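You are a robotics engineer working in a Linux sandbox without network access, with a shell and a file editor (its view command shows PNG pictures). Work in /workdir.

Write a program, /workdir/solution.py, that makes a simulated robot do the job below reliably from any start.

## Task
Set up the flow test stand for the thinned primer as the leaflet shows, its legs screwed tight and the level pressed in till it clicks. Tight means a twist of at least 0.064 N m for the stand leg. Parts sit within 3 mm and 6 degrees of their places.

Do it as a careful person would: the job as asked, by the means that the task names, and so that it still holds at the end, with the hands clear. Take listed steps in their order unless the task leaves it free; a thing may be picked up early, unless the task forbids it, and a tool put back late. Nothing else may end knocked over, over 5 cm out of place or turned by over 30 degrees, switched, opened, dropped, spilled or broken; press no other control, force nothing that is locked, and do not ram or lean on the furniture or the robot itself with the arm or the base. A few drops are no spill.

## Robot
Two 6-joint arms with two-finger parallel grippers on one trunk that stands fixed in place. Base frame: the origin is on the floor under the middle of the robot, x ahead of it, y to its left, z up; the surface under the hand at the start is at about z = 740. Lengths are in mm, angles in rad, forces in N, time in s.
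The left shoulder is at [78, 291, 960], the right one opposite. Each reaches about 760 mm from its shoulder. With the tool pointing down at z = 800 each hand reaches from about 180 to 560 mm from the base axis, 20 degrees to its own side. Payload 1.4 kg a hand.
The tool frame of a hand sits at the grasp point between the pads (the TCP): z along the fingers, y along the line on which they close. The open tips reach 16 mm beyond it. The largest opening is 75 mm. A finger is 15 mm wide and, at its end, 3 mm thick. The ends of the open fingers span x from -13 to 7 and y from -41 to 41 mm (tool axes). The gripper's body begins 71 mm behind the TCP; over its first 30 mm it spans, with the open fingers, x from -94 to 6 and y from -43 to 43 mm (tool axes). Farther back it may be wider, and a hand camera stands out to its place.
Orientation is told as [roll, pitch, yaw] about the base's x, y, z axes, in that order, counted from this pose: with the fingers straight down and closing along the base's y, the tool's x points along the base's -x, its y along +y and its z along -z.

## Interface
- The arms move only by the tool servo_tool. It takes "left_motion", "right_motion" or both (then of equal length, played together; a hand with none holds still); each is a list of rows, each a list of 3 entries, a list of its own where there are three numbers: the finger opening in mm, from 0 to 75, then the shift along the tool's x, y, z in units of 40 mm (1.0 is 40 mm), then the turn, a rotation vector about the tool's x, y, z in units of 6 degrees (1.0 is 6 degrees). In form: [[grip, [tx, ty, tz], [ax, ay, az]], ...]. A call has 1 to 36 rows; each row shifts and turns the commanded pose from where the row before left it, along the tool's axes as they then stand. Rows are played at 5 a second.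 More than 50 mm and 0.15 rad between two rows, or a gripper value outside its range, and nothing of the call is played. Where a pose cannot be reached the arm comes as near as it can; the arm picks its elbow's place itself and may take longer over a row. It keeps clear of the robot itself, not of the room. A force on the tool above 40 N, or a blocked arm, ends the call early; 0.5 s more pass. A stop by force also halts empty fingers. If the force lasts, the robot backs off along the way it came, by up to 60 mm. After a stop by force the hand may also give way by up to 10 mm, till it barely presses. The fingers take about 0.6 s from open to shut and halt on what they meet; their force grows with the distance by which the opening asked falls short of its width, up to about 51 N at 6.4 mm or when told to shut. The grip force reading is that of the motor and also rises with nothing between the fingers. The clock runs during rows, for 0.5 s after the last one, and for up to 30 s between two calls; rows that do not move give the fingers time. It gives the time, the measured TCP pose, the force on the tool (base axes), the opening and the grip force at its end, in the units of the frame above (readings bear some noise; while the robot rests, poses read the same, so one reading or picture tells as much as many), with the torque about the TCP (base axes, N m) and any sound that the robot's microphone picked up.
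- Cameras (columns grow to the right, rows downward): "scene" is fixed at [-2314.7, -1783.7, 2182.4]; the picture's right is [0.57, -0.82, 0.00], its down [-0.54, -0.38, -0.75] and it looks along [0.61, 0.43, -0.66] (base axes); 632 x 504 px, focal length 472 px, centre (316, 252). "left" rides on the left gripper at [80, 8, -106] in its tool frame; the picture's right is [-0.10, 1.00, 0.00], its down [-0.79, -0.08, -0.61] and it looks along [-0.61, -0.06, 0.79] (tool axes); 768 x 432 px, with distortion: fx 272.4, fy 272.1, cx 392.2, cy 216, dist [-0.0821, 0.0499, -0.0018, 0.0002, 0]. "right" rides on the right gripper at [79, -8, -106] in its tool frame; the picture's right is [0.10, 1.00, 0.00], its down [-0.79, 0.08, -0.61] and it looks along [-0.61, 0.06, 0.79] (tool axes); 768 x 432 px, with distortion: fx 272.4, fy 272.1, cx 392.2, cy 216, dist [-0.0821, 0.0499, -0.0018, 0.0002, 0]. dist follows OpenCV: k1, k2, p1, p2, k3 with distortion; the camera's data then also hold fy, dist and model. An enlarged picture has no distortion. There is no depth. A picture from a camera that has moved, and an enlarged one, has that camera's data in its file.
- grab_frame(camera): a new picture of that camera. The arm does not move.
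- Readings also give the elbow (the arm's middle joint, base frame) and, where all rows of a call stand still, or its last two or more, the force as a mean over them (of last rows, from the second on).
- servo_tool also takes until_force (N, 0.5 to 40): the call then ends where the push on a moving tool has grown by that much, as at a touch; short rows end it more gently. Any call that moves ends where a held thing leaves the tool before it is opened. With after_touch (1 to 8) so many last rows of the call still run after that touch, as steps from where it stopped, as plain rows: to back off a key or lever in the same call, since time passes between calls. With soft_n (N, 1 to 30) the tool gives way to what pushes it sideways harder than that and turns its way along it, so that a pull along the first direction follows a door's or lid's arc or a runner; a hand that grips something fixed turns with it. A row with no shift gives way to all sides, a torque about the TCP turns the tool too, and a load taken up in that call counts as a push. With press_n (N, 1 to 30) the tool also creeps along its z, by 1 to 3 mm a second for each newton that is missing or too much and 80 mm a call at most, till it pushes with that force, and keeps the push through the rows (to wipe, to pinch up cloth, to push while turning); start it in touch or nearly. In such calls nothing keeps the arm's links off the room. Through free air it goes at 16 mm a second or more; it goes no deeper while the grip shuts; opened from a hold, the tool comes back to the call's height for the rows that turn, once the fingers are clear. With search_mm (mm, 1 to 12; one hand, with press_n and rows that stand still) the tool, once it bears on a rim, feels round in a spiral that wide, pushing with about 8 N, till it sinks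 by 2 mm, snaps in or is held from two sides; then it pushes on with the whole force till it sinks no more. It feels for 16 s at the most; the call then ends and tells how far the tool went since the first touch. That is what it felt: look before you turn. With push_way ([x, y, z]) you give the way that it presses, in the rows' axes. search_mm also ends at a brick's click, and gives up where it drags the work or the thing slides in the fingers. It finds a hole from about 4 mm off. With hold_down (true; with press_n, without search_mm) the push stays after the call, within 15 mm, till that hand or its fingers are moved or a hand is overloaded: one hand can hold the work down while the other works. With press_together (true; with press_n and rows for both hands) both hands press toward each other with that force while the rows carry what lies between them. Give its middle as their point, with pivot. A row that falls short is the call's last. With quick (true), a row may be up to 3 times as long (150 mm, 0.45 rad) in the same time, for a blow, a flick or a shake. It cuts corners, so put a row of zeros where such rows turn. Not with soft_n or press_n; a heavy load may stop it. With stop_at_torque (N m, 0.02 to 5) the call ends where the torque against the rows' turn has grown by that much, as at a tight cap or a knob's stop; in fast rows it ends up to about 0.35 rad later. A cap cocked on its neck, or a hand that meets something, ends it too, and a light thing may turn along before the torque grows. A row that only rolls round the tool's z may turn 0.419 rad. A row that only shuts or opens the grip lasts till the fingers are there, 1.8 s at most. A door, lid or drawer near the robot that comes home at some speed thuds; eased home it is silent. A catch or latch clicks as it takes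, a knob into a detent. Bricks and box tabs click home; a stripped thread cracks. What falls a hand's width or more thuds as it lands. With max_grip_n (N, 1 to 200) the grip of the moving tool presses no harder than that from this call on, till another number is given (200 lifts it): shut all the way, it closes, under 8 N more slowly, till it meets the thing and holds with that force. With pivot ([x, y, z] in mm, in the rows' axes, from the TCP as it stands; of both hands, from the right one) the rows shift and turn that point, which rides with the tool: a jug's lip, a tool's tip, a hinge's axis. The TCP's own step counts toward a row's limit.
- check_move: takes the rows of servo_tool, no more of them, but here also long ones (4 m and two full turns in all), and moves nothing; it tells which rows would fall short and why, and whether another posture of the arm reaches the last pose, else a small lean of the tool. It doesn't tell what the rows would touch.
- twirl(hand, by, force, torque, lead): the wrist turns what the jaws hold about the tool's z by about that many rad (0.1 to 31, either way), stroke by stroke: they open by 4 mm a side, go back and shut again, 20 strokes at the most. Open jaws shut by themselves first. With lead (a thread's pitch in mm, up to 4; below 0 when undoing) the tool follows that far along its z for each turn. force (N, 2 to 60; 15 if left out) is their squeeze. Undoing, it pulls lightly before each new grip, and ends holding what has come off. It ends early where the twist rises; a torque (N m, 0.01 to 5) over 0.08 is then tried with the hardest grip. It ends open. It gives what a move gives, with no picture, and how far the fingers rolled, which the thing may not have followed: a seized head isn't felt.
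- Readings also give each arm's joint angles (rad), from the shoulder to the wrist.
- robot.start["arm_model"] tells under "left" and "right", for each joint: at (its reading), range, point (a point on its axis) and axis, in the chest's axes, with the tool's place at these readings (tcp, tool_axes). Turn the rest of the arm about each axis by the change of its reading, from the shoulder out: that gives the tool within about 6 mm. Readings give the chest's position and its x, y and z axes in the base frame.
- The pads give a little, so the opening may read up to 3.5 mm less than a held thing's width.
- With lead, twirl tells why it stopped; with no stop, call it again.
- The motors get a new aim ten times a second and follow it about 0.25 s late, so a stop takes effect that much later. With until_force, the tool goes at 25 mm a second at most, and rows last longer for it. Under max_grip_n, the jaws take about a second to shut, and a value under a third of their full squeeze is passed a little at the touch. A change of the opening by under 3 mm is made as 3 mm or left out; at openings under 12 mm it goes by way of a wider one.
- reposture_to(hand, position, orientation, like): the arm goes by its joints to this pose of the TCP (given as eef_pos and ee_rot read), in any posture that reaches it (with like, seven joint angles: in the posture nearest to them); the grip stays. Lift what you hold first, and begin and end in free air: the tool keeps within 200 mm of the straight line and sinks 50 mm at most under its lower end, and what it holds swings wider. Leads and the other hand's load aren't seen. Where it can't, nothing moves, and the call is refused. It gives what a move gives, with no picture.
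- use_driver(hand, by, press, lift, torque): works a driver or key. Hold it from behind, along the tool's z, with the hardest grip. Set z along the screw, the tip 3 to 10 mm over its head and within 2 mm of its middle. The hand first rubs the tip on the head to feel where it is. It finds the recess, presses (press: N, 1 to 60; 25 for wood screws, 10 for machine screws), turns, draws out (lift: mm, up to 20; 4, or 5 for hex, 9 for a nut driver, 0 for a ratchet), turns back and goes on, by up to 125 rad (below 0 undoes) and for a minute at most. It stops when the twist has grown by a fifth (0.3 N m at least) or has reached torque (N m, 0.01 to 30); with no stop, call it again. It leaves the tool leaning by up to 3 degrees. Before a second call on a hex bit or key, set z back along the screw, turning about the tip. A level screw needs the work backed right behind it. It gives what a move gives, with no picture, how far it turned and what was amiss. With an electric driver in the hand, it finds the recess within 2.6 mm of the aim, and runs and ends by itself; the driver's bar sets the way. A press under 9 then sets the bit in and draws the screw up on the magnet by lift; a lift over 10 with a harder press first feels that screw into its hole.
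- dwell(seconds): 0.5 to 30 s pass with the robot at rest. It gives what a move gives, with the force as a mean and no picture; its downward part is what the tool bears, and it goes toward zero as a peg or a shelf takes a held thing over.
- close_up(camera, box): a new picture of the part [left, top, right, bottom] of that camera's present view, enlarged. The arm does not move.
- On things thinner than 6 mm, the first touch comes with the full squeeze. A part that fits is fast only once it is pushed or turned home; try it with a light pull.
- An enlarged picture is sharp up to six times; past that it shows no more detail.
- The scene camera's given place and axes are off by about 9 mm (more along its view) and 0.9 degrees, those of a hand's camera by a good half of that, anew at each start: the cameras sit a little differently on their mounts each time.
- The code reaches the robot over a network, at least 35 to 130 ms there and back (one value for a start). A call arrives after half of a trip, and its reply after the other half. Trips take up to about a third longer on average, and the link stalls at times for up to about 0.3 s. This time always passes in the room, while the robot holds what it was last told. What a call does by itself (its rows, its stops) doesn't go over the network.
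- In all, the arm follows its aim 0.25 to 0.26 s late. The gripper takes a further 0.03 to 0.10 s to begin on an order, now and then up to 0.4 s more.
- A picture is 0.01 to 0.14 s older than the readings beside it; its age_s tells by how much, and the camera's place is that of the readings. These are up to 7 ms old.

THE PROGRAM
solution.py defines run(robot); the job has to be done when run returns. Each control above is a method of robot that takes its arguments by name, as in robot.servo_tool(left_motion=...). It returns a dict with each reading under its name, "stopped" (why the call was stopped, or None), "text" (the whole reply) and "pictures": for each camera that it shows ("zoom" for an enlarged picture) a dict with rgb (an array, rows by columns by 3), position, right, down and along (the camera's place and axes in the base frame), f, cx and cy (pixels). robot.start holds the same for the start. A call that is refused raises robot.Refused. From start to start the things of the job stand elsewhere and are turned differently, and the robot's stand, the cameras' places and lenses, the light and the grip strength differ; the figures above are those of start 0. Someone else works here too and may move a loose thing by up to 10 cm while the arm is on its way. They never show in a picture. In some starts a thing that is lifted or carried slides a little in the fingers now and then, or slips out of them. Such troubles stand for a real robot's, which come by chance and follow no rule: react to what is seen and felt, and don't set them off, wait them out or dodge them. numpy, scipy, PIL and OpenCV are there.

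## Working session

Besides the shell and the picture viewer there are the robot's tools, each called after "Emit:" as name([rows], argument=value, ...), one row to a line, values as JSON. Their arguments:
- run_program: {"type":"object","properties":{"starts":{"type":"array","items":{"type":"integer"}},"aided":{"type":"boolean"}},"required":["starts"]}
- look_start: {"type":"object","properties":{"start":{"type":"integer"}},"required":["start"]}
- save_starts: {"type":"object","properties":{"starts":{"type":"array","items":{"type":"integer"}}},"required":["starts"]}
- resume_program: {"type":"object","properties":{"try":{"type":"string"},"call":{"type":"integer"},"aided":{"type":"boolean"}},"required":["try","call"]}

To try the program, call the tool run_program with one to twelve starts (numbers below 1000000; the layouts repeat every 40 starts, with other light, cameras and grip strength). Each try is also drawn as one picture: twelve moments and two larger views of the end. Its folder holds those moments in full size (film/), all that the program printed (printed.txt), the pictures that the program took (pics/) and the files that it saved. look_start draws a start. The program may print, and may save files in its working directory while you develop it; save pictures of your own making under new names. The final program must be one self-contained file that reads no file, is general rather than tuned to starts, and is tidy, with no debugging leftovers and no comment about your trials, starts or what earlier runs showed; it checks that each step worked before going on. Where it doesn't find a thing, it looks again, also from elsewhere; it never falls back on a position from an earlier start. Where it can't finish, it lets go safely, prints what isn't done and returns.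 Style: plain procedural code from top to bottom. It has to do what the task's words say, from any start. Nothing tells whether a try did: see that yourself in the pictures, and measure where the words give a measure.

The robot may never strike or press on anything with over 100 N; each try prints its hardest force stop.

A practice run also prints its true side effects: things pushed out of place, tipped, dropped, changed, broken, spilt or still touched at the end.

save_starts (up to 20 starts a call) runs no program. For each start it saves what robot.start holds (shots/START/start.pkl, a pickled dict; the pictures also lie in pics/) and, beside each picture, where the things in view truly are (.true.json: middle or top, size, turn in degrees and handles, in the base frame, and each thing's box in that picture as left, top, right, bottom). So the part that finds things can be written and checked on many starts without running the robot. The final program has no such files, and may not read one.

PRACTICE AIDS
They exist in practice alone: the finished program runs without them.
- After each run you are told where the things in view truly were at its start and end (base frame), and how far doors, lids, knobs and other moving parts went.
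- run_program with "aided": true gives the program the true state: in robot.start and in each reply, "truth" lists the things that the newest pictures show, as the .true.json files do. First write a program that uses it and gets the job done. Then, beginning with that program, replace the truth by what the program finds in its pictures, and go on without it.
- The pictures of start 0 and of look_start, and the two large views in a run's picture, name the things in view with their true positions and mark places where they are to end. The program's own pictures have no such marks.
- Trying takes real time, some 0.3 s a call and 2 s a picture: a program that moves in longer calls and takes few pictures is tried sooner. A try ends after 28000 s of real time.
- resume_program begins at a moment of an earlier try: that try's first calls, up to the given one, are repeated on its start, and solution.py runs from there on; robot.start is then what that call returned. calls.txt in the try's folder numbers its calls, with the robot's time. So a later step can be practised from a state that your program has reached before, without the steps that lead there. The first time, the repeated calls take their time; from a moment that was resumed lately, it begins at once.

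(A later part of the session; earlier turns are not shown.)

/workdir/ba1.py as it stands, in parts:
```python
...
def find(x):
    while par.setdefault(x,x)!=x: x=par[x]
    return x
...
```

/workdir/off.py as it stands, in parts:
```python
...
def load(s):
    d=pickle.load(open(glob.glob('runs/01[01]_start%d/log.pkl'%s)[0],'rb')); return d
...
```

```bash
cd /workdir; cat src/55_planning.py src/60_finding.py
```

```text
# ---------------------------------------------------------------- keeping clear of things

TIP_SKIN = skin(FINGER[:3], 4.5)
ROOT_SKIN = skin(FINGER[3:], 8)
BODY_SKINS = [skin(PALM[:1], 10), skin(PALM[1:], 18), skin(CAMERA, 14)]
ARM_BONES = [(1, np.array([[264.0, 0, 0]]), 55), (2, np.linspace((60, 0, 50), (200, 0, 60), 4), 50),
             (3, np.array([[0.0, 0, 0], [74, 0, 0], [74, 0, 50]]), 52)]


def obstacles(hand, *but):
    return scenery(*but) + forearm(other(hand)) + [dict(solids=CHEST, T=STATE["base"])]


def elbow_room(hand, q, gap, things, enough):
    """How far the fingertips, and the rest of the hand and arm, keep from the things at each set of joint angles."""
    frames = true_links(hand, q)
    T = frames[6]
    fingers = [T @ np.diag([1, side, 1, 1]) @ shift(0, gap / 2, 0) for side in (1, -1)]
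    tips = [clearance(F, TIP_SKIN, things, enough[0]) for F in fingers]
    body = ([clearance(F, ROOT_SKIN, things, enough[1]) for F in fingers]
            + [clearance(T, points, things, enough[1] + 1) - 1 for points in BODY_SKINS]
            + [clearance(frames[link], points, things, enough[1] + r) - r for link, points, r in ARM_BONES])
    return np.min(tips, 0), np.min(body, 0)


def leeway(hand, q, things):
    """How far the arm and what it holds keep from the things at each set of joint angles, and where the tool is."""
    arm = ARMS[hand]
    T = true_links(hand, q)[6]
    least = np.minimum(*elbow_room(hand, q, arm["gap"], things, (30, 30)))
    if arm["holds"]:
        name, grasp = arm["holds"]
        least = np.minimum(least, clearance(T @ grasp, THINGS[name]["skin"], things, 30))
    return least, T[:, :3, 3]


def travel(hand, goal, speed=36.0):
    """Takes the tool to a pose by a way that keeps clear of everything."""
    arm = ARMS[hand]
    things = obstacles(hand, *(arm["holds"] or ())[:1])
    start, end = arm["q"], true_joints(hand, goal)[0]
    (first, last), (here, there) = leeway(hand, np.array([start, end]), things)

    def narrowest(a, b):
        """The least leeway on a stretch, not counting the closeness that its ends bring with them."""
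        key = a.tobytes() + b.tobytes()
        if key not in known:
            least, places = leeway(hand, np.linspace(a, b, 3 + int(np.abs(a - b).max() / 0.04)), things)
            excused = np.minimum(first + 0.15 * norm(places - here, axis=1), last + 0.15 * norm(places - there, axis=1))
            known[key] = np.where(least < excused - 2, least, 30).min()
        return known[key]

    def stations(T):
        inward = carry(STATE["base"], SHOULDERS[hand])[0] - T[:3, 3]
        inward = inward * [1, 1, 0] / norm(inward[:2])
        poses = [T] + [shift(*(up * Z + back * inward)) @ T @ shift(0, 0, -out)
                       for up in (0, 50, 110, 180, 260) for back, out in ((0, 0), (0, 50), (70, 0), (150, 0))][1:]
        q, room = true_joints(hand, np.array(poses))
        return q[1:][room[1:] > 0.03]

    known, home = {}, true_joints(hand, rest_pose(hand))[0]
    ways = [[start, a, b, end] for a in [start, *stations(tool(hand))] for b in [end, *stations(goal)]]
    ways += [[a, b, home, c, d] for a, b, c, d in ways]
    ways.sort(key=lambda way: norm(np.diff(way, axis=0) * [2, 2, 1.5, 1, 1, 0.5], axis=1).sum())
    for margin, pace in ((26, speed), (14, speed / 2), (5, speed / 3)):
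        for way in ways:
            stretches = [(a, b) for a, b in zip(way, way[1:]) if a is not b]
            if all(narrowest(a, b) > margin for a, b in stretches[:1] + stretches[:0:-1]):
                return follow(hand, [b for a, b in stretches], pace)
    raise Trouble(f"the {hand} arm finds no free way")


def park(*hands):
    """Takes the hands out of each other's way, to where they overlook the bench."""
    for hand in hands:
        if norm(WEIGHTS * step_between(tool(hand), rest_pose(hand))) > 25:
            travel(hand, rest_pose(hand))


def rest_pose(hand):
    side = 1 if hand == "left" else -1
    return STATE["base"] @ hand_pose(280, side * 270, 1030, 0.1, 0.0)


# ---------------------------------------------------------------- choosing grips

PAD = hull([(x, y, z) for x, z in ((5.5, 14.5), (-3.5, 14.5), (-27, -11), (5.5, -11)) for y in (-50, 50)])
HEADINGS = spin(2, np.radians(np.arange(0, 360, 15)))


def grips(zones, ways=(0,), headings=HEADINGS[:1]):
    """Tool frames in a part's frame, by the finger gap, with how well each holds.

    A zone is a line along the part's axis, midway between the fingers: its place in the part's frame,
    its lower and upper end, the heading of the hand, and the width between the fingers.
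    The ways are the tilts of the part (degrees) for which the hand comes from above.
    """
    found = {}
    for (x, y, low, high, heading, width), way in product(zones, np.radians(ways)):
        zone = shift(x, y, (low + high) / 2) @ spin(2, heading) @ spin(1, -way)
        half = (high - low) / 2
        lines = carry(spin(1, way), [(side, 0, z) for side in (-2, 2) for z in np.arange(0.25 - half, half, 0.5)])
        top = abs(np.cos(way)) * half
        for pitch, depth in product(np.radians(np.arange(-30, 71, 10)), (6.5, 10, 17) if top > 1 else (4.5, 8, 14)):
            G = hand_pose(0, 0, 0, pitch, 0)
            tries = shift(np.arange(-22.0, 23), 0, top - depth - carry(G, PAD["corners"])[:, 2].min()) @ G
            inside = distance(PAD, carry(inv(tries), lines).reshape(-1, 3)).reshape(len(tries), 2, -1)
            touch = np.clip(-inside, 0, 1.5).sum(2).min(1) / 3
            deep = carry(inv(tries), (0, 0, top - 3))[:, 0, 2] < -4
            i = np.argmax(np.convolve(np.minimum(touch, 14) - 9 * deep, [1, 2, 3, 2, 1], "same"))
            if touch[i] > 3:
                found.setdefault(width, []).extend((H @ zone @ tries[i], min(touch[i], 12) / 6) for H in headings)
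    return {width: tuple(np.array(column) for column in zip(*rows)) for width, rows in found.items()}


def slanted_grips(part):
    """Pinches across a small part with the hand far forward and rolled, so that its camera clears the bench."""
    points, found = carry(part["T"], skin(part["solids"], 2)), {}
    for pitch, heading, roll in product(range(45, 76, 5), range(-45, 46, 15), range(-70, 71, 10)):
        T = hand_pose(0, 0, 0, np.radians(pitch), np.radians(heading)) @ spin(2, np.radians(roll))
        own = points @ T[:3, :3]
        a, b = (own[side * own[:, 1] > (side * own[:, 1]).max() - 0.4].mean(0) for side in (1, -1))
        if norm((a - b)[::2]) < 0.4 * (a - b)[1]:
            found.setdefault(round((a - b)[1]), []).extend(
                (inv(part["T"]) @ T @ shift(*(a + b) / 2 - (-1, 0, ahead)), 1 - ahead / 5) for ahead in (4, 8))
    return {width: tuple(np.array(column) for column in zip(*rows)) for width, rows in found.items()}


def backed(T, height):
    """Tool frames drawn back upward, the way that the open fingers come to a part."""
    way = Z - T[..., 2:3, 1] * T[..., :3, 1]
    way = height * way / (norm(way, axis=-1, keepdims=True) + 1e-9)
    return shift(*np.moveaxis(way, -1, 0)) @ T


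def rate(hand, T, gap, things, heights=(0, 14, 32, 55), slack=0.0):
    """How well the hand can stand at each pose and come to it from above; -99 where it cannot."""
    shape, T = T.shape[:-2], T.reshape(-1, 4, 4)
    good = np.flatnonzero((T[:, 2, 2] < 0.2) & (np.abs(T[:, 2, 1]) < 0.55 + 0.3 * slack))
    worst = np.ones((3, len(T)))
    for height in heights:
        room = true_joints(hand, backed(T[good], height))[1]
        worst[0, good] = np.minimum(worst[0, good], room / 0.3)
        good = good[room > 0.06 - 0.02 * slack]
    for height in heights:
        if len(good):
            tips, body = elbow_room(hand, true_joints(hand, backed(T[good], height))[0], gap, things, (3.5, 15))
            worst[1:, good] = np.minimum(worst[1:, good], [(tips + slack) / (3.5 + slack), (body + slack) / (15 + slack)])
            good = good[(tips + slack > 0.8) & (body + slack > 3)]
    wrist = true_joints(hand, T[good])[0][:, 4:]
    merit = np.full(len(T), -99.0)
    merit[good] = (np.sqrt(worst[:, good]).sum(0) * 1.5 - 0.8 * (tilt(T[good]) - 2.75) ** 2
                   - 2 * T[good, 2, 1] ** 2 - wrist ** 2 @ [0.2, 0.05])
    return merit.reshape(shape)


def turns_of(part):
    """The turns that leave a part as it is."""
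    return HEADINGS if part["round"] else np.eye(4)[None]


def chances(name, T, spare=8, slack=0.0, choice=None):
    """For each hand and grip in turn: how well it takes or leaves the part at this pose, and the tool in its frame."""
    part, merits, tools = THINGS[name], [], []
    for hand, (width, (G, hold)) in product(HANDS, (choice or part["grips"]).items()):
        G = G[None] if choice else turns_of(part)[:, None] @ G
        merit = rate(hand, T @ G, width + spare, obstacles(hand, name) + [dict(part, T=T)], slack=slack) + hold / 2
        merits.append(merit.max(0))
        tools += [dict(hand=hand, width=width, grip=G[turn, i]) for i, turn in enumerate(merit.argmax(0))]
    return np.concatenate(merits) + STATE["whim"] * DICE.normal(size=len(tools)) / 3, tools


def any_grip(name):
    """The best way to get hold of a part that is hard to get at."""
    part = THINGS[name]
    for spare, slack, slanted in ((8, 0, False), (5, 1, False), (7, 1, True), (5, 2.5, False), (5, 2.5, True)):
        if not slanted or part["size"] < 20:
            merits, tools = chances(name, part["T"], spare, slack, slanted_grips(part) if slanted else None)
            if merits.max() > -20:
                return tools[merits.argmax()]
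    raise Trouble(f"no hand can get at the {name}")


def resting(part, x, y, heading, lean, floor=0.0):
    """A part's frame where it rests with its middle over a point, leaning toward the heading."""
    T = spin(2, heading) @ spin(1, lean) @ shift(*-part["middle"])
    return shift(x, y, floor - carry(T, part["skin"])[..., 2].min(-1)) @ T


def free_spots(name):
    """Places on the bench with room for a part and the hand, the handiest first."""
    x, y = np.meshgrid(np.arange(-190, 250, 20.0), np.arange(-370, 380, 20.0))
    spots = shift(x.ravel(), y.ravel(), 4)
    size = norm(THINGS[name]["skin"] - THINGS[name]["middle"], axis=1).max()
    room = clearance(spots, np.array([[0, 0, 0], [0, 0, 20.0]]), scenery(name, "room"), size + 60) - size
    spots = spots[room > 15, :3, 3]
    merit = (room[room > 15] - 0.2 * norm(spots - carry(STATE["base"], (340, 0, 740)), axis=1)
             + 10 * STATE["whim"] * DICE.normal(size=len(spots)))
    for _ in range(4):
        spot = spots[merit.argmax()]
        merit[norm(spots - spot, axis=1) < 110] -= 1000
        yield spot[:2]


def next_move(name, goals):
    """The first move of the best way to bring a part to one of the goals, with up to two stops in between."""
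    part = THINGS[name]
    first, tools = chances(name, part["T"])
    ends = np.array([chances(name, goal)[0] - 0.4 * i for i, goal in enumerate(goals)])
    last = ends.max(0)
    if (first + last).max() > 0:
        best = (first + last).argmax()
        return dict(tools[best], goal=goals[ends[:, best].argmax()], final=True)
    if min(first.max(), last.max()) < -20:
        return None
    stops, merits = [], []
    for x, y in free_spots(name):
        for lean in np.radians(part["stops"]):
            for heading in np.radians(np.arange(0, 360, 30) if lean or not part["round"] else [0]):
                stops.append(resting(part, x, y, heading, lean))
                merits.append(chances(name, stops[-1])[0])
        M = np.array(merits)
        there, onward = (M + first).max(1), (M + last).max(1)
        between = (M[:, None] + M).max(2)
        ways = np.minimum(there, np.maximum(onward, np.minimum(between, onward).max(1) - 4))
        if ways.max() > 6:
            break
    if ways.max() < -4:
        return None
    best = np.argmax(ways + 0.1 * (there + np.maximum(onward, 0)))
    return dict(tools[(M[best] + first).argmax()], goal=stops[best], final=False)


# ---------------------------------------------------------------- finding the bench and the things on it

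def tint(pic, colour):
    """Where the picture has that colour."""
    if colour not in pic:
        rgb = cv2.GaussianBlur(pic["rgb"].astype(np.float32) / 255, (0, 0), 0.8)
        h, s, v = np.moveaxis(cv2.cvtColor(rgb, cv2.COLOR_RGB2HSV), 2, 0)
        hue, width, least, most, light = colour
        s = s * (s * v > 0.07)
        pic[colour] = np.float32((np.abs((h - hue + 180) % 360 - 180) < width) & (least <= s) & (s <= most) & (v <= light))
    return pic[colour]


def lookup(pic, image, points):
    """The image's values where the points appear."""
    u, v = np.moveaxis(np.clip(project(pic, points)[0].round(), 0, pic["size"] - 1).astype(int), -1, 0)
    return image[v, u] * framed(pic, points, 0)


def find_bench(pics):
    """Puts the bench frame roughly in place by the blue plate and the brown boards beside it."""
    x, y = np.meshgrid(np.arange(-100, 1200, 8.0), np.arange(-900, 900, 8.0), indexing="ij")
    ground = carry(STATE["base"], np.stack([x, y, 748 + 0 * x], -1))
    blue, brown = (np.mean([lookup(pic, tint(pic, colour), ground) for pic in pics], 0) for colour in (BLUE, BROWN))
    u, v = np.meshgrid(*[np.arange(-344, 345, 8.0)] * 2, indexing="ij")

    def stamp(solids, turn):
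        own = carry(spin(2, -turn), np.stack([u, v, 5 + 0 * u], -1)).reshape(-1, 3)
        d = np.min([distance(dict(s, planes=s["planes"][s["planes"][:, 2] == 0]), own) for s in solids], 0)
        return np.select([d < 0, d < 25], [1, -0.5]).reshape(u.shape).astype(np.float32)

    best = (0, None)
    for turn in np.radians(np.arange(-90, 91, 4)):
        merit = (cv2.filter2D(blue, -1, stamp(BASE_PLATE[:1], turn))
                 + 0.3 * cv2.filter2D(brown, -1, stamp([LEG_TRAY[0], HOLDER_STRIP[0]], turn)))
        i = np.unravel_index(merit.argmax(), merit.shape)
        if merit[i] > best[0]:
            best = merit[i], shift(x[i], y[i], 740) @ spin(2, turn)
    if best[0] < 120:
        return False
    STATE["base"] = inv(best[1])
    STATE["errors"][:] = 0
    STATE["doubt"] = np.diag(np.r_[12, 12, 4, 0.002, 0.002, 0.04, ERRORS[6:]] ** 2)
    STATE["sightings"].clear()
    for name, solids in (("plate", BASE_PLATE), ("leg tray", LEG_TRAY), ("holders", HOLDER_STRIP),
                         ("gun tray", GUN_TRAY)):
        THINGS[name] = dict(solids=solids, T=np.eye(4), fixed=True, board=True)
    THINGS.update(room=dict(solids=ROOM, T=np.eye(4)), gun=dict(solids=SPRAY_GUN, T=np.eye(4)))
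    return True


def ridges(tones, faint):
    """How clearly an edge passes each pixel, for eight directions of its normal."""
    dx, dy = (cv2.Sobel(tones, -1, *order, scale=0.125) for order in ((1, 0), (0, 1)))
    rises = np.array([norm(dx * np.cos(a) + dy * np.sin(a), axis=2) for a in np.arange(8) * np.pi / 8], np.float32)
    strength = np.clip((rises - 1.5 * np.roll(rises, 4, 0)) / np.float32(faint) - 0.5, 0, None)
    return strength / (strength + 1.5)


def covered(pic, things):
    """Where in the picture the things are."""
    u, v = np.meshgrid(*(np.arange(1.5, n, 4) for n in pic["size"]))
    rays = np.stack([u - pic["middle"][0], v - pic["middle"][1], pic["f"] + 0 * u], -1) * 1500 / pic["f"]
    mask = hidden(things, pic["cam"][:3, 3], carry(pic["cam"], rays.reshape(-1, 3))).reshape(u.shape)
    return cv2.dilate(cv2.resize(mask.astype(np.float32), tuple(pic["size"])), np.ones((5, 5)))


def off_boards(pic):
    """Where the picture shows none of the boards, and where none of their edges."""
    if "plain" not in pic:
        boards = [thing for thing in THINGS.values() if "board" in thing]
        pic["plain"] = 1 - covered(pic, boards), np.ones(pic["size"][::-1], np.float32)
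        for pixel in project(pic, edges(boards, pic, boards, 1.5)[:, :3])[0]:
            cv2.circle(pic["plain"][1], pixel.round().astype(int), 2, 0.0, -1)
    return pic["plain"]


def spots(part, pics, known):
    """Points in space at which the pictures show something like the part that no known thing accounts for."""
    size = part["size"]
    x0, x1, y0, y1 = BENCH_TOP
    grid = np.stack(np.meshgrid(np.arange(x0, x1 - 100, min(size / 2.5, 12)), np.arange(y0, y1, min(size / 2.5, 12)),
                                [12.0, 28, 48, 72, 105, 140]), -1).reshape(-1, 3)
    votes, voices = np.zeros(len(grid)), np.full(len(grid), 0.6)
    for pic in pics:
        eye, robot = pic["cam"][:3, 3], in_the_way(pic)
        bare, unlined = off_boards(pic)
        clear = unlined * (1 - covered(pic, [thing for thing in known if "board" not in thing] + robot))
        like = cv2.blur(tint(pic, part["colour"]), (3, 3))
        if part["colour"] not in (RED, BLACK):
            like *= cv2.dilate(unlined * ridges(pic["tones"], pic["faint"]).max(0), np.ones((5, 5))) * (0.6 + 0.4 * bare)
        like += sum(2 * tint(pic, colour) for colour, _ in part["marks"])
        rows = np.flatnonzero(framed(pic, grid))
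        rows = rows[~hidden(known + robot, eye, grid[rows])]
        for total, image in ((votes, like * clear), (voices, clear)):
            total[rows] += lookup(pic, cv2.GaussianBlur(image, (0, 0), 0.5 * min(size, 50) * pic["f"] / eye[2]), grid[rows])
    merit = votes / voices * (1 - grid[:, 2] / 400)
    while merit.max() > 0.04:
        spot = grid[merit.argmax()]
        yield spot
        merit[norm((grid - spot) * [1, 1, 0.6], axis=1) < min(1.2 * size, 45)] = 0


def aimed(pic, part, spot, known):
    """What a picture tells around a spot, as seen straight on: eight layers of edges, then one for each colour."""
    eye = pic["cam"][:3, 3]
    ahead = (spot - eye) / norm(spot - eye)
    right = np.cross(pic["cam"][:3, 1], ahead)
    right /= norm(right)
    pace = max(part["size"] / 26, 0.6)
    view = dict(cam=shift(*eye), f=norm(spot - eye) / pace, middle=np.array([64, 64]), size=np.array([128, 128]))
    view["cam"][:3, :3] = np.c_[right, np.cross(ahead, right), ahead]
    u, v = np.meshgrid(*[np.arange(-64, 64) * pace] * 2)
    plane = spot + u[..., None] * right + v[..., None] * view["cam"][:3, 1]
    before = (eye + (plane[::2, ::2] - eye) * (1 - 0.3 * part["size"] / norm(spot - eye))).reshape(-1, 3)
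    shown = framed(pic, before) & ~hidden(known + in_the_way(pic), eye, before)
    shown = cv2.erode(cv2.resize(shown.reshape(64, 64).astype(np.float32), (128, 128)), np.ones((3, 3)))
    pixels = project(pic, plane)[0].astype(np.float32)
    detail = pic["f"] / view["f"]

    def warped(image):
        return cv2.remap(cv2.GaussianBlur(image, (0, 0), 0.4 * detail), pixels, None, cv2.INTER_LINEAR,
                         borderMode=cv2.BORDER_REPLICATE)

    bare, unlined = off_boards(pic)
    lines = ridges(warped(pic["tones"]), 0.5 * pic["faint"] * min(detail, 1))
    lines = np.array([cv2.blur(cv2.dilate(layer, np.ones((2, 2))), (2, 2), anchor=(0, 0)) for layer in lines])
    usual = np.array([cv2.GaussianBlur(layer, (0, 0), 6) for layer in lines])
    lines = (lines - 0.08 - (usual + usual.mean(0)) / 2) * (warped(unlined) if detail < 3 else 1)
    own = tint(pic, part["colour"])
    colours = [warped((part["colour"] not in (SHINY, GREY)) * 0.4 * own * bare - 0.6 * (1 - own))]
    colours += [warped(tint(pic, colour)) - 0.3 for colour, _ in part["marks"]]
    return dict(view, layers=(np.concatenate([lines, colours]) * shown).ravel(), shown=shown[44:84, 44:84].mean(),
                worth=shown[44:84, 44:84].mean() * min(detail, 1.5))


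def likeness(part, T, view, offsets):
    """How much the view looks like the part at this pose, shifted by each of the offsets."""
    thing = dict(part, T=T)
    E = edges([thing], view, [thing], 4.0)
    pixels = project(view, E[:, :3])[0]
    du, dv = (project(view, E[:, :3] + 0.1 * E[:, 3:])[0] - pixels).T
    paint = [carry(T, part["middle"] + 0.9 * (part["skin"][::len(part["skin"]) // 25] - part["middle"]))]
    for _, points in part["marks"]:
        points = carry(T, points)
        paint.append(points[~hidden([thing], view["cam"][:3, 3], points)])
    layers = [np.round(np.arctan2(du, -dv) * 8 / np.pi) % 8] + [[8 + i] * len(p) for i, p in enumerate(paint)]
    cells = np.concatenate(layers) * 128 ** 2 + np.vstack([pixels, project(view, np.vstack(paint))[0]]).round() @ [1, 128]
    middle = carry(T, part["middle"])
    moves = (project(view, middle + offsets)[0] - project(view, middle)[0]).round() @ [1, 128]
    return view["layers"].take((cells + moves[:, None]).astype(int), mode="clip").sum(1)


def views_of(part, spot, pics, known):
    """The best four views of a spot."""
    views = [aimed(pic, part, spot, known) for pic in pics if framed(pic, spot[None], -40)[0]]
    return sorted(views, key=lambda view: -view["worth"])[:4]


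def poses_at(part, spot, views, leans):
    """For each tilt, the pose near a spot that looks most like the part; the best first."""
    steps = np.arange(-9, 10) * max(part["size"] / 16, 1.2)
    found = []
    for lean in np.radians(leans):
        headings = np.arange(0, 360, 15) if np.sin(lean) > 0.01 or not part["round"] else [0]
        for T in resting(part, *spot[:2], np.radians(headings), lean):
            floors = spot[2] - carry(T, part["middle"])[0, 2] + np.arange(-12, 13, 6)
            offsets = np.stack(np.meshgrid(steps, steps, np.r_[0, 3, 6, 12, 18, floors[floors > 20]]), -1).reshape(-1, 3)
            merit = sum(likeness(part, T, view, offsets) for view in views) - 0.3 * np.minimum(offsets[:, 2], 30)
            found.append((merit.max(), lean, shift(*offsets[merit.argmax()]) @ T))
    found.sort(key=lambda pose: -pose[0])
    return [pose for i, pose in enumerate(found) if sum(better[1] == pose[1] for better in found[:i]) < 2]


def settled(part, T):
    """The pose made true to the way that the part rests, where it comes close to that."""
    middle, leans = carry(T, part["middle"])[0], np.radians(part["rests"])
    error = leans[np.abs(leans - tilt(T)).argmin()] - tilt(T)
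    heading = spin(2, np.arctan2(T[1, 2], T[0, 2]))
    if abs(error) < 0.06:
        T = motion(np.r_[0, 0, 0, error * heading[:3, 1]], middle) @ T
    if part["round"] and np.sin(tilt(T)) > 0.1:
        T = shift(*T[:3, 3]) @ heading @ spin(1, tilt(T))
    points = carry(T, part["skin"])
    floors = [thing for thing in THINGS.values() if "skin" not in thing]
    gap = clearance(np.eye(4)[None], points[points[:, 2] < points[:, 2].min() + 1.5], floors, 10)[0]
    return shift(0, 0, -gap * (abs(gap) < 4.5)) @ T


def proof(part, pics, known, prior):
    """How sure it is that the part stands near its pose, and that pose as fitted to the pictures."""
    T, quality = fit_part(part, pics, prior, known, tries=6)
    views = views_of(part, carry(T, part["middle"])[0], pics, known)
    return max(sum(likeness(part, T, view, np.zeros((1, 3)))[0] for view in views), 0) * (quality - 0.15), T


def best_pose(part, spot, pics, known, leans):
    """How sure it is that the part lies near a spot, and its pose there."""
    views = views_of(part, spot, pics, known)
    poses = poses_at(part, spot, views, leans) if views else []
    prior = spread(max(part["size"] / 20, 2), 0.1)
    return max([proof(dict(part, T=T), pics, known, prior) for merit, _, T in poses[:4]
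                if merit > max(0.6 * poses[0][0], 5)], key=lambda pose: pose[0], default=(0.0, shift(*spot)))
```

```bash
cd /workdir; cat t_common.py; cat build.py; cat lg tr.sh; cat pl.py; cat sheet.py; cat rf.py
```

```text
import pickle, time, os
np.set_printoptions(precision=2, suppress=True, linewidth=200)
DEPTH, CALLS, SHOWN, TW = [0], [0], [0], []
def note(*a):
    with open("log.txt", "a") as f:
        f.write(" " * DEPTH[0] + " ".join(" ".join(("%.2f" % x if isinstance(x, (float, np.floating)) else str(x)).split()) for x in a) + "\n")
def when(): return "c%d t%d" % (CALLS[0], STATE["reply"]["time"])
def deg(step): return step * [1, 1, 1, 57.3, 57.3, 57.3]
def desc(T):
    h = np.arctan2(-T[0, 1], T[1, 1]); M = spin(2, -h) @ T
    return "p%d h%d" % (np.degrees(np.arctan2(M[0, 2], -M[2, 2])), np.degrees(h))
def where(T): return "(%.1f %.1f %.1f t%.0f h%.0f)" % (*T[:3, 3], np.degrees(tilt(T)), np.degrees(np.arctan2(T[1, 0], T[0, 0])))
def overlay(pic,things,col=(0,255,0),im=None,gamma=.7):
    a=(255*(pic['rgb']/255)**gamma).astype(np.uint8) if im is None else im
    E=edges(things,pic,list(THINGS.values())+in_the_way(pic),5.0)
    for u in project(pic,E[:,:3])[0]: cv2.circle(a,tuple(np.round(u*16).astype(int)),9,col,-1,cv2.LINE_AA,4)
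    return a
def show(pics, tag=""):
    for pic in pics:
        a = np.ascontiguousarray(overlay(pic, list(THINGS.values()))[::-1, ::-1, ::-1])
        cv2.putText(a, "%d %s" % (SHOWN[0], tag), (5, 20), 0, .6, (0, 0, 255), 2)
        cv2.imwrite("o%03d.jpg" % SHOWN[0], a)
        pickle.dump((tag, {k: v for k, v in pic.items() if isinstance(k, str) and k not in ("tones", "plain")}, {n: t["T"].copy() for n, t in THINGS.items()}, ARMS[pic["hand"]]["lens"]), open("shown%03d.pkl" % SHOWN[0], "wb"))
        SHOWN[0] += 1
def checkpoint(tag=""):
    slim = {n: {k: v for k, v in t.items() if k not in ("grips",)} for n, t in THINGS.items()}
    pickle.dump((dict({k: v for k, v in STATE.items() if k not in ("robot", "reply")}, calls=CALLS[0]), ARMS, slim), open("cp_%d.pkl" % CALLS[0], "wb"))
    note("== checkpoint", tag, when())
def resume(robot, path):
    wake(robot)
    st, ar, th = pickle.load(open("/workdir/runs/" + path, "rb"))
    CALLS[0] = st.get("calls", 0)
    STATE.update(st); ARMS.update(ar); THINGS.update(th)
    for n, t in THINGS.items():
        if n.split()[0] in PARTS and "skin" in t: t.update(PARTS[n.split()[0]])
    read(robot.start)
def feel(hand):
    r = STATE["reply"]
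    return "F %s M %s lean %s gap %.1f %.0fN" % (np.array(r[hand + "_contact_force"]), np.array(r[hand + "_moment"]), ((ARMS[hand]["aim"] - ARMS[hand]["q"]) * 1000).round(), ARMS[hand]["gap"], r[hand + "_grip_force"])
class Counted:
    def __init__(self, robot): self.robot = robot; self.start = robot.start; self.Refused = robot.Refused
    def __getattr__(self, name):
        def call(**k):
            CALLS[0] += 1
            r = getattr(self.robot, name)(**k)
            if r.get("sound"): note("SOUND", r["sound"], "c%d" % CALLS[0])
            return r
        return call
_wake = wake
def wake(robot):
    CALLS[0] = SHOWN[0] = DEPTH[0] = 0
    _wake(Counted(robot))
def trace(fname, before=None, after=None):
    inner = globals().get(fname)
    if inner is None: return
    def outer(*a, **k):
        kept = before(*a, **k) if before else None
        DEPTH[0] += 1
        try:
            r = inner(*a, **k)
        except Trouble as why:
            DEPTH[0] -= 1
            if not getattr(why, "told", 0): note("TROUBLE in", fname, why, when()); why.told = 1
            raise
        DEPTH[0] -= 1
        if after: after(r, kept, *a, **k)
        return r
    globals()[fname] = outer
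def _inspect_after(pics, T0, name, *a, **k):
    T = THINGS[name]["T"]
    note("inspect", name, np.array(QUAL[-2:]), where(T), "moved", deg(step_between(T0, T)).round(1), "pic", SHOWN[0])
    show(pics[:1], name)
QUAL = []
def _refit_after(r, k, name, pics, *a, **kw):
    QUAL.append(r)
    if r < 0.27:
        note("poor fit", name, r, where(THINGS[name]["T"]), "pic", SHOWN[0]); show(pics[:1], "poor " + name)
trace("refit", None, _refit_after)
trace("inspect", lambda name, *a, **k: THINGS[name]["T"].copy(), _inspect_after)
trace("set_grip", None, lambda r, k, hand, gap, force=None: force and DEPTH[0] and THINGS.get("level", {}).get("placed") and note("grip", force, feel(hand), when()))
def _bear_after(r, k, hand, force):
    note("bear", force, (tool(hand) @ FINGERTIP)[:3, 3], feel(hand), when())
    if force % 8 == 5: show([snap(hand, box_around(hand, shape("ring"), 10))], "bear %d" % force)
trace("bear_down", None, _bear_after)
trace("touch_down", None, lambda r, k, hand, pose: note("touch", hand, desc(pose), (tool(hand) @ FINGERTIP)[:3, 3], feel(hand), when()))
def _held_after(r, g0, hand, pics, *a):
    name, g = ARMS[hand]["holds"]
    note("held", name, r, "moved", deg(step_between(g0, g)).round(1), where(THINGS[name]["T"]), "pic", SHOWN[0])
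    show(pics[:1], "held " + name)
trace("refit_held", lambda hand, *a: ARMS[hand]["holds"][1], _held_after)
trace("take", lambda name, move: note("take", name, move["hand"], move["width"], desc(THINGS[name]["T"] @ move["grip"]), "grip at", move["grip"][:3, 3].round(), "final" if move.get("final") else "VIA", when()), lambda r, k, name, move: note(" took", feel(move["hand"])))
trace("facing", None, lambda r, k, hand, goal: note("put", where(r), desc(r @ inv(ARMS[hand]["holds"][1])), when()))
trace("sink", lambda hand, goal, *a: CALLS[0], lambda r, c, hand, goal, *a: note("sink", r, "in", CALLS[0] - c, deg(step_between(goal, tool(hand) @ ARMS[hand]["holds"][1])).round(1), feel(hand)))
trace("twist", None, lambda r, k, *a: TW.append(r))
trace("screw_tight", lambda *a: TW.clear(), lambda *a: note("twists", np.array(TW), when()))
def _survey_after(pics, k, *a):
    SURVEY[:] = pics
SURVEY = []
trace("survey", None, _survey_after)
trace("search", lambda *a: time.process_time(), lambda T, t, name, *a: note("search", name, None if T is None else where(T), "%.0fs" % (time.process_time() - t)))
trace("peer", lambda p, *a: note("peer", p.round(), when()), lambda pics, *a: show(pics, "peer"))
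trace("find_all", lambda: note("find_all", when()), lambda *a: (show(SURVEY[:2], "survey"), note("placed:", [n for n, t in THINGS.items() if t.get("placed")]), checkpoint("found")))
trace("advance", None, lambda *a: checkpoint(undone()[0][0] if undone() else "end"))
for _f in ("fetch", "free_hands", "review", "find_bearings", "lay_down", "press_level"):
    trace(_f, lambda *a, _f=_f: note(_f, *a, when()))
for _f in ("travel", "put", "leave", "bring"):
    trace(_f)
import glob,sys
# build.py [main file]  -> solution.py ; lib.py holds the library alone
lib=''.join(open(f).read() for f in sorted(glob.glob('/workdir/src/[1-8]*.py')))
open('/workdir/lib.py','w').write(lib)
extra=''.join(open(f).read() for f in sys.argv[1:])
open('/workdir/solution.py','w').write(lib+extra)
#!/bin/bash
# lg [run prefix] : the log of a run
d=$(ls -d /workdir/runs/$1* | tail -1); echo $d; cut -c1-${W:-200} $d/log.txt
#!/bin/bash
# troubles of all tries of a run
for d in $(ls -d /workdir/runs/$1* | sort -V); do echo "## $(basename $d)"; grep -E "TROUBLE|SOUND${2:+|$2}" $d/log.txt | sed 's/^ *//' | cut -c1-${W:-150}; done

from off import *
def world(s,found=False):
    pics=restore(s); t=truth(s); STATE['whim']=0
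    for h in HANDS:
        ARMS[h]['q']=true_joints(h,rest_pose(h))[0]; ARMS[h]['aim']=ARMS[h]['q'].copy(); ARMS[h]['holds']=None
    for n,k,h in (('stopwatch','stopwatch',9),('beaker','catch beaker',30),('cup','flow cup',33),('sieve','paint sieve',14),('level','bubble level',10.5)):
        if k in t:
            a=t[k]; THINGS[n]=dict(PARTS[n],T=shift(*a['at'])@spin(2,np.radians(a['yaw']+90))@spin(1,np.radians(a['tilt']))@shift(0,0,-h))
    THINGS['ring']=dict(PARTS['ring'],T=shift(10,190,18))
    for i in range(3): THINGS['leg %d'%(i+1)]=dict(PARTS['leg'],T=shift(-150,140+50*i,6))
    if found:
        for n,T in pickle.load(open('/tmp/found%d.pkl'%s,'rb')).items(): THINGS[n]=dict(PARTS[n.split()[0]],T=T)
        for n in LOOSE[1:]: THINGS[n]['T']=settled(THINGS[n],THINGS[n]['T'])
    return pics
def desc(T):
    h = np.arctan2(-T[0, 1], T[1, 1]); M = spin(2, -h) @ T
    return "p%d h%d" % (np.degrees(np.arctan2(M[0, 2], -M[2, 2])), np.degrees(h))
def sim_fetch(n,out):
    t=time.time(); p=any_grip(n); h=p['hand']; P=THINGS[n]; T=P['T']@p['grip']
    ARMS[h].update(holds=(n,inv(p['grip'])),gap=p['width'],q=true_joints(h,backed(T,55))[0]); ARMS[h]['aim']=ARMS[h]['q']
    G=[]; lib.put=lambda hand,g,l: G.append(g); lay_down(h)
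    out.append('FETCH %s %s%d %s roll %d -> %d,%d,%d t%d %.0fs'%(n,h[0],p['width'],desc(T),np.degrees(np.arcsin(T[2,1])),*G[0][:3,3],np.degrees(tilt(G[0])),time.time()-t))
    P['T']=settled(P,G[0]); ARMS[h].update(holds=None,q=true_joints(h,rest_pose(h))[0]); ARMS[h]['aim']=ARMS[h]['q']
def plan_all(names=None):
    out=[]
    try:
      for n in cut_off(): sim_fetch(n,out)
      for n,place,goals,lead in STEPS:
        for k in range(5):
            if names and n not in names: break
            t=time.time(); p=next_move(n,goals); m=n
            if p is None: sim_fetch(hindrance(n,goals),out); continue
            out.append('%s %s%d %s%s'%(m,p['hand'][0],p['width'],desc(THINGS[m]['T']@p['grip']),' > '+desc(p['goal']@p['grip']).split()[0]*int(tilt(THINGS[m]['T'])>.3) if p['final'] else ' VIA %d,%d t%d'%(*p['goal'][:2,3],np.degrees(tilt(p['goal']))))+(' %.0fs'%(time.time()-t) if time.time()-t>5 else ''))
            THINGS[m]['T']=p['goal']
            if p['final']: break
        THINGS[n].update(T=place,placed=True)
    except Trouble as e: out.append('FAIL %s'%e)
    return [o.replace(' > ',' ') for o in out]
if __name__=='__main__':
  for s in map(int,sys.argv[1:]):
    world(s,True); print(s,' | '.join(plan_all()),flush=True)
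import sys,glob,cv2,numpy as np
# sheet.py rundir [indices or a-b] 
d=sorted(glob.glob('/workdir/runs/'+sys.argv[1]+'*'))[-1]; fs=sorted(glob.glob(d+'/o*.jpg'))
idx=[]
for a in sys.argv[2:]:
    idx+=list(range(int(a.split(':')[0]),int(a.split(':')[1]))) if ':' in a else [int(a)]
if idx: fs=[fs[i] for i in idx if i<len(fs)]
cols=2 if len(fs)<=6 else 3; w=768 if cols==2 else 560
ims=[cv2.resize(cv2.imread(f),(w,w*9//16),interpolation=cv2.INTER_AREA) for f in fs]
while len(ims)%cols: ims.append(ims[0]*0)
cv2.imwrite('/workdir/v/a.png',np.vstack([np.hstack(ims[i:i+cols]) for i in range(0,len(ims),cols)])); print(d,len(fs))
# refit shown pictures offline:  rf.py run name idx...
from off import *
def load_shown(run,i):
    d=sorted(glob.glob('runs/'+run+'*'))[-1]
    tag,pic,Ts,lens=pickle.load(open(d+'/shown%03d.pkl'%i,'rb'))
    THINGS.clear(); fresh()
    for n,T in Ts.items():
        if n.split()[0] in PARTS: THINGS[n]=dict(PARTS[n.split()[0]],T=T)
    ARMS[pic['hand']]=dict(lens=lens)
    pic['tones']=cv2.GaussianBlur(np.sqrt(pic["rgb"].astype(np.float32) + 4), (0, 0), 0.8)
    return pic
if __name__=='__main__':
    ims=[]; n=sys.argv[2]
    for i in map(int,sys.argv[3:]):
        pic=load_shown(sys.argv[1],i); T0=THINGS[n]['T']
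        T,q=fit_part(THINGS[n],[pic],spread(2,0.02),scenery(n)); THINGS[n]['T']=T
        tl=pic['cam']@inv(ARMS[pic['hand']]['lens'])
        print(i,'%.2f'%q,T[:3,3],np.degrees(tilt(T)).round(1),'in tool',(inv(tl)@T)[:3,3])
        ims.append(overlay(pic,[THINGS[n]]))
    save(ims)
```

```bash
cd /workdir; ls runs/038_start6 | grep -v -E '^(o[0-9]|shown|cp_)' ; grep -h -o -i -E "heard[^|]{0,60}" runs/038_start*/calls.txt | sort | uniq -c | head; grep -n -i heard runs/038_start6/*.txt | cut -c1-400 | head -5; python3 -c "
import pickle;d=pickle.load(open('shots/0/start.pkl','rb'));print(d.keys())"
```

```text
calls.txt
film
film.png
log.txt
pics
printed.txt
solution.py
dict_keys(['stopped', 'text', 'time', 'left_eef_pos', 'left_ee_rot', 'left_contact_force', 'left_moment', 'left_finger_gap', 'left_grip_force', 'left_joint angles', 'left_elbow', 'right_eef_pos', 'right_ee_rot', 'right_contact_force', 'right_moment', 'right_finger_gap', 'right_grip_force', 'right_joint angles', 'right_elbow', 'chest position', 'chest axes', 'pictures', 'arm_model'])
```

```bash
cd /workdir; W=170 ./lg 038_start6 | grep -n -A32 -E "take stopwatch" | head -90; ls runs/038_start6/pics | sed -n '1,400p' | tr '\n' ' ' | cut -c1-1500
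```

```text
49:  take stopwatch left 44 p29 h-96 grip at [22. -0. 20.] VIA c290 t579
50-   inspect stopwatch [0.61 0.52] (-197.4 -88.3 0.1 t0 h84) moved [-0.4 -1.2 0.1 0.1 0. 0.6] pic 14
51-  took F [0.3 0. 0. ] M [-0.04 -0.01 0.05] lean [ 1. -16. -8. 2. 2. -4.] gap 43.5 20N
52-   put (-170.0 -110.0 0.0 t0 h60) p30 h-120 c307 t608
53-   held stopwatch 0.47 moved [ 0.4 0.1 -0.9 -0.1 0.2 0.1] (-168.2 -110.2 26.6 t1 h60) pic 15
54-   TROUBLE in refit_held the stopwatch is not to be seen between the fingers c314 t614
55-free_hands c314 t614
56- lay_down left c316 t618
57-   put (-190.0 30.0 0.0 t0 h120) p30 h-60 c316 t618
58-   held stopwatch 0.44 moved [-0.2 0.1 0.1 -0.1 -0.3 -0.3] (-192.3 32.1 23.4 t1 h120) pic 16
59-   held stopwatch 0.45 moved [-0.2 -0.1 0.3 0.1 0.3 0. ] (-189.2 28.8 4.7 t0 h120) pic 17
60-   sink 0.56 in 3 [ 1.3 -1.9 0.6 0.1 -0. -0.1] F [0. 0.8 4.9] M [ 0.05 0.14 -0.03] lean [ 1. 21. 9. -4. -3. -1.] gap 43.5 21N
61-find_all c332 t641
62-placed: ['leg 1', 'leg 2', 'leg 3']
63-== checkpoint found c354 t672
64:  take stopwatch left 60 p9 h29 grip at [-0. 2. 20.] final c356 t678
65-   inspect stopwatch [0.65 0.61] (-187.5 30.1 -0.1 t0 h120) moved [ 0.8 0. -0.1 0.1 -0. 0.1] pic 20
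66-  took F [-0.3 0. -1.1] M [-0.01 0.01 -0.02] lean [ -1. -11. -13. 12. -2. -1.] gap 59.4 22N
67-   put (5.1 -105.1 14.0 t0 h0) p9 h-90 c367 t697
68-   held stopwatch 0.52 moved [-0.4 -0.4 0.4 -0. -0.3 -0.1] (-0.6 -101.0 30.3 t1 h0) pic 21
69-   held stopwatch 0.52 moved [-0. 0. 0. -0.2 -0.1 -0. ] (4.8 -106.1 22.7 t0 h-0) pic 22
70-   sink 4.61 in 7 [ 2.4 -0.7 4.6 -0.1 -0.2 0.2] F [ 1. -0.9 6.8] M [-0.15 -0.18 0.02] lean [-1. 34. 30. 27. -3. 1.] gap 59.4 22N
71-   held stopwatch 0.51 moved [-0. 0. -0.1 -0. -0.1 0. ] (7.5 -105.6 21.3 t0 h-0) pic 23
72-   held stopwatch 0.53 moved [-0. -0. 0. 0.1 -0. 0. ] (3.2 -104.0 23.4 t1 h0) pic 24
73-   sink -1.76 in 2 [-0.7 0.3 -1.8 -0. 0.2 -0. ] F [-1.8 1.3 0.1] M [-0.02 -0.02 0.03] lean [ 5. 24. -17. 11. 8. 4.] gap 59.4 22N
74-  inspect stopwatch [0.61 0.59] (6.0 -102.6 14.5 t1 h-0) moved [ 0.9 2.5 2.5 0.9 -0.2 -0.1] pic 25
75-== checkpoint beaker c416 t763
76-  take beaker left 52 p10 h-90 grip at [ 0. 2. 58.] final c417 t768
77-   inspect beaker [0.53 0.55] (-107.6 -20.2 0.0 t0 h-0) moved [-0.2 0.2 0. 0.1 -0.1 0. ] pic 26
78-  took F [-0.3 0.2 -0.9] M [ 0. 0.01 -0.02] lean [ 1. -17. -3. 1. -2. 1.] gap 51.3 16N
79-   put (0.0 0.0 14.0 t0 h-30) p9 h-119 c430 t792
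80-   held beaker 0.56 moved [ 1. 0.3 -0.2 0. 0.1 -0. ] (2.4 -4.3 45.4 t1 h-30) pic 27
81-   held beaker 0.58 moved [ 0. 0. -0. -0. 0. 0.] (-0.8 -0.3 24.0 t0 h-30) pic 28
82-   sink -1.87 in 4 [-0.6 1.4 -1.9 0.1 0.5 -0.1] F [-1.8 0.7 0.2] M [-0.04 -0.01 0.03] lean [-3. 11. -6. -8. 6. 3.] gap 51.3 16N
83-  inspect beaker [0.55 0.51] (-1.3 -0.1 11.5 t0 h-0) moved [-1.3 -0.1 -0.5 -0.2 0.2 0. ] pic 29
84-== checkpoint ring c448 t814
85-  take ring left 44 p20 h-14 grip at [-15. -44. 14.] final c449 t820
86-   inspect ring [0.56 0.56] (10.7 190.0 17.4 t0 h0) moved [ 0.8 -0.5 0.3 0. 0.1 -0.1] pic 30
87-  took F [-0.1 -0.2 -3.5] M [-0.1 0. -0.01] lean [ 2. -16. -14. -1. 7. 4.] gap 42.9 58N
88-   put (0.0 0.0 122.0 t0 h0) p20 h-14 c461 t839
89-   held ring 0.48 moved [-1.9 0.5 1.2 0.8 0. 1.9] (-0.9 0.2 158.9 t1 h-2) pic 31
90-   held ring 0.47 moved [-0. -0. -0. 0. -0.1 0. ] (-1.1 1.6 138.5 t1 h0) pic 32
91-   sink -0.32 in 5 [ 0.2 0.7 -0.3 0.5 1. 0.1] F [ 0.3 1.3 -2.1] M [-0.09 0.05 0.01] lean [-4. 6. 9. -7. 4. -2.] gap 42.9 58N
92-  inspect ring [0.56 0.57] (-0.2 -0.1 121.2 t0 h0) moved [-0.2 -0.1 -0.8 -0. -0. 0. ] pic 33
93-== checkpoint level c488 t869
94-  take level left 22 p10 h59 grip at [-1. -2. 26.] final c489 t873
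95-   inspect level [0.57 0.53] (-133.7 101.8 -0.0 t0 h-0) moved [ 0.4 0.4 -0. 0. -0. -0. ] pic 34
96-  took F [-0.6 -0.5 -1.7] M [ 0.01 0. -0.06] lean [ -5. -5. -12. 10. -3. -4.] gap 20.6 22N
000_left.json 000_left.png 000_right.json 000_right.png 000_scene.json 000_scene.png 002_zoom.json 002_zoom.png 006_zoom.json 006_zoom.png 008_zoom.json 008_zoom.png 009_zoom.json 009_zoom.png 014_zoom.json 014_zoom.png 016_zoom.json 016_zoom.png 018_zoom.json 018_zoom.png 021_zoom.json 021_zoom.png 023_zoom.json 023_zoom.png 026_zoom.json 026_zoom.png 028_zoom.json 028_zoom.png 031_zoom.json 031_zoom.png 033_zoom.json 033_zoom.png 035_zoom.json 035_zoom.png 042_zoom.json 042_zoom.png 043_zoom.json 043_zoom.png 058_zoom.json 058_zoom.png 059_zoom.json 059_zoom.png 061_zoom.json 061_zoom.png 062_zoom.json 062_zoom.png 085_zoom.json 085_zoom.png 086_zoom.json 086_zoom.png 089_zoom.json 089_zoom.png 090_zoom.json 090_zoom.png 160_zoom.json 160_zoom.png 161_zoom.json 161_zoom.png 166_zoom.json 166_zoom.png 167_zoom.json 167_zoom.png 180_zoom.json 180_zoom.png 181_zoom.json 181_zoom.png 185_zoom.json 185_zoom.png 186_zoom.json 186_zoom.png 199_zoom.json 199_zoom.png 200_zoom.json 200_zoom.png 204_zoom.json 204_zoom.png 205_zoom.json 205_zoom.png 247_zoom.json 247_zoom.png 248_zoom.json 248_zoom.png 252_zoom.json 252_zoom.png 253_zoom.json 253_zoom.png 264_zoom.json 264_zoom.png 265_zoom.json 265_zoom.png 268_zoom.json 268_zoom.png 269_zoom.json 269_zoom.png 281_zoom.json 281_zoom.png 282_zoom.json 282_zoom.png 285_zoom.json 285_zoom.png 286_zoom.json 286_zoom.png 329_zoom.json 329_zoom.png 330_zoom.json 330_zoom.png 334_zoom.json 334_zoom.png 335_zoom.json 335_zoom.png 351_zoom.js
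```

```bash
cd /workdir; grep -rl -i "heard" runs/038_start*/ --include=*.txt --include=*.json | head; sed -n '305,318p' runs/038_start6/calls.txt | cut -c1-250; cat runs/038_start6/printed.txt | head -20; ls runs/038_start6/pics/31*; python3 - <<'E'
import pickle,glob
for f in sorted(glob.glob('/workdir/runs/038_start6/cp_*.pkl')):
    st=pickle.load(open(f,'rb'))[0]
    h=st['heard']
    i=h.find('heard')
    if i>=0: print(f, repr(h[max(0,i-300):i+200])); break
E
```

```text
305 603.8 s servo_tool
306 606.0 s servo_tool
307 608.1 s servo_tool
308 610.9 s servo_tool
309 610.9 s close_up
310 611.0 s close_up
311 613.5 s servo_tool
312 614.5 s servo_tool
313 614.6 s close_up
314 614.7 s close_up
315 617.1 s servo_tool
316 618.6 s servo_tool
317 626.0 s servo_tool
318 626.0 s close_up
Stopped, because the level does not click. Not done: level, cup, sieve.
/workdir/runs/038_start6/cp_578.pkl "grip_force: 44.1\nright_joint angles: [0.096, -0.122, 0.0, 1.744, 1.415, 1.592, 0.115]\nright_elbow: [48.0, -301.1, 1221.9]\nleft joints allow a turn about the tool's z of: [2.094, -2.094]\nchest position: [-0.1, -0.2, 960.1]\nchest axes: [[1.0, 0.0, 0.0002], [0.0, 1.0, 0.0001], [-0.0002, -0.0001, 1.0]]\nheard: snaptime: 948.0\nleft_eef_pos: [428.5, 94.6, 894.6]\nleft_ee_rot: [-0.054, -0.208, -0.543]\nleft_contact_force: [1.3, -1.6, 22.5]\nleft_moment: [-0.02, -0.01, 0.03]\nleft_finger_gap: 0.0\nleft_grip_f"ls: cannot access 'runs/038_start6/pics/31*': No such file or directory
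```

```bash
cd /workdir; grep close_up runs/038_start6/calls.txt | awk '{print $1}' | head -60 | tr '\n' ' '; echo; ls runs/038_start6/pics/*zoom.png | xargs -n1 basename | cut -c1-3 | head -60 | tr '\n' ' '
```

```text
2 5 7 8 12 14 16 18 20 22 24 26 28 30 35 36 48 49 51 52 71 72 75 76 134 135 139 140 152 153 157 158 170 171 174 175 212 213 217 218 228 229 232 233 244 245 248 249 288 289 293 294 309 310 313 314 318 319 322 323 
002 006 008 009 014 016 018 021 023 026 028 031 033 035 042 043 058 059 061 062 085 086 089 090 160 161 166 167 180 181 185 186 199 200 204 205 247 248 252 253 264 265 268 269 281 282 285 286 329 330 334 335 351 352 355 356 361 362 365 366 
```

```bash
cd /workdir; python3 - <<'E'
import cv2,numpy as np
d='runs/038_start6/pics/'
ims=[cv2.imread(d+'%03d_zoom.png'%i)[::-1,::-1] for i in (351,352,355,356)]
ims=[cv2.resize(a,(768,432)) for a in ims]
cv2.imwrite('v/a.png',np.vstack([np.hstack(ims[:2]),np.hstack(ims[2:])]))
E
```

```text
(no output)
```

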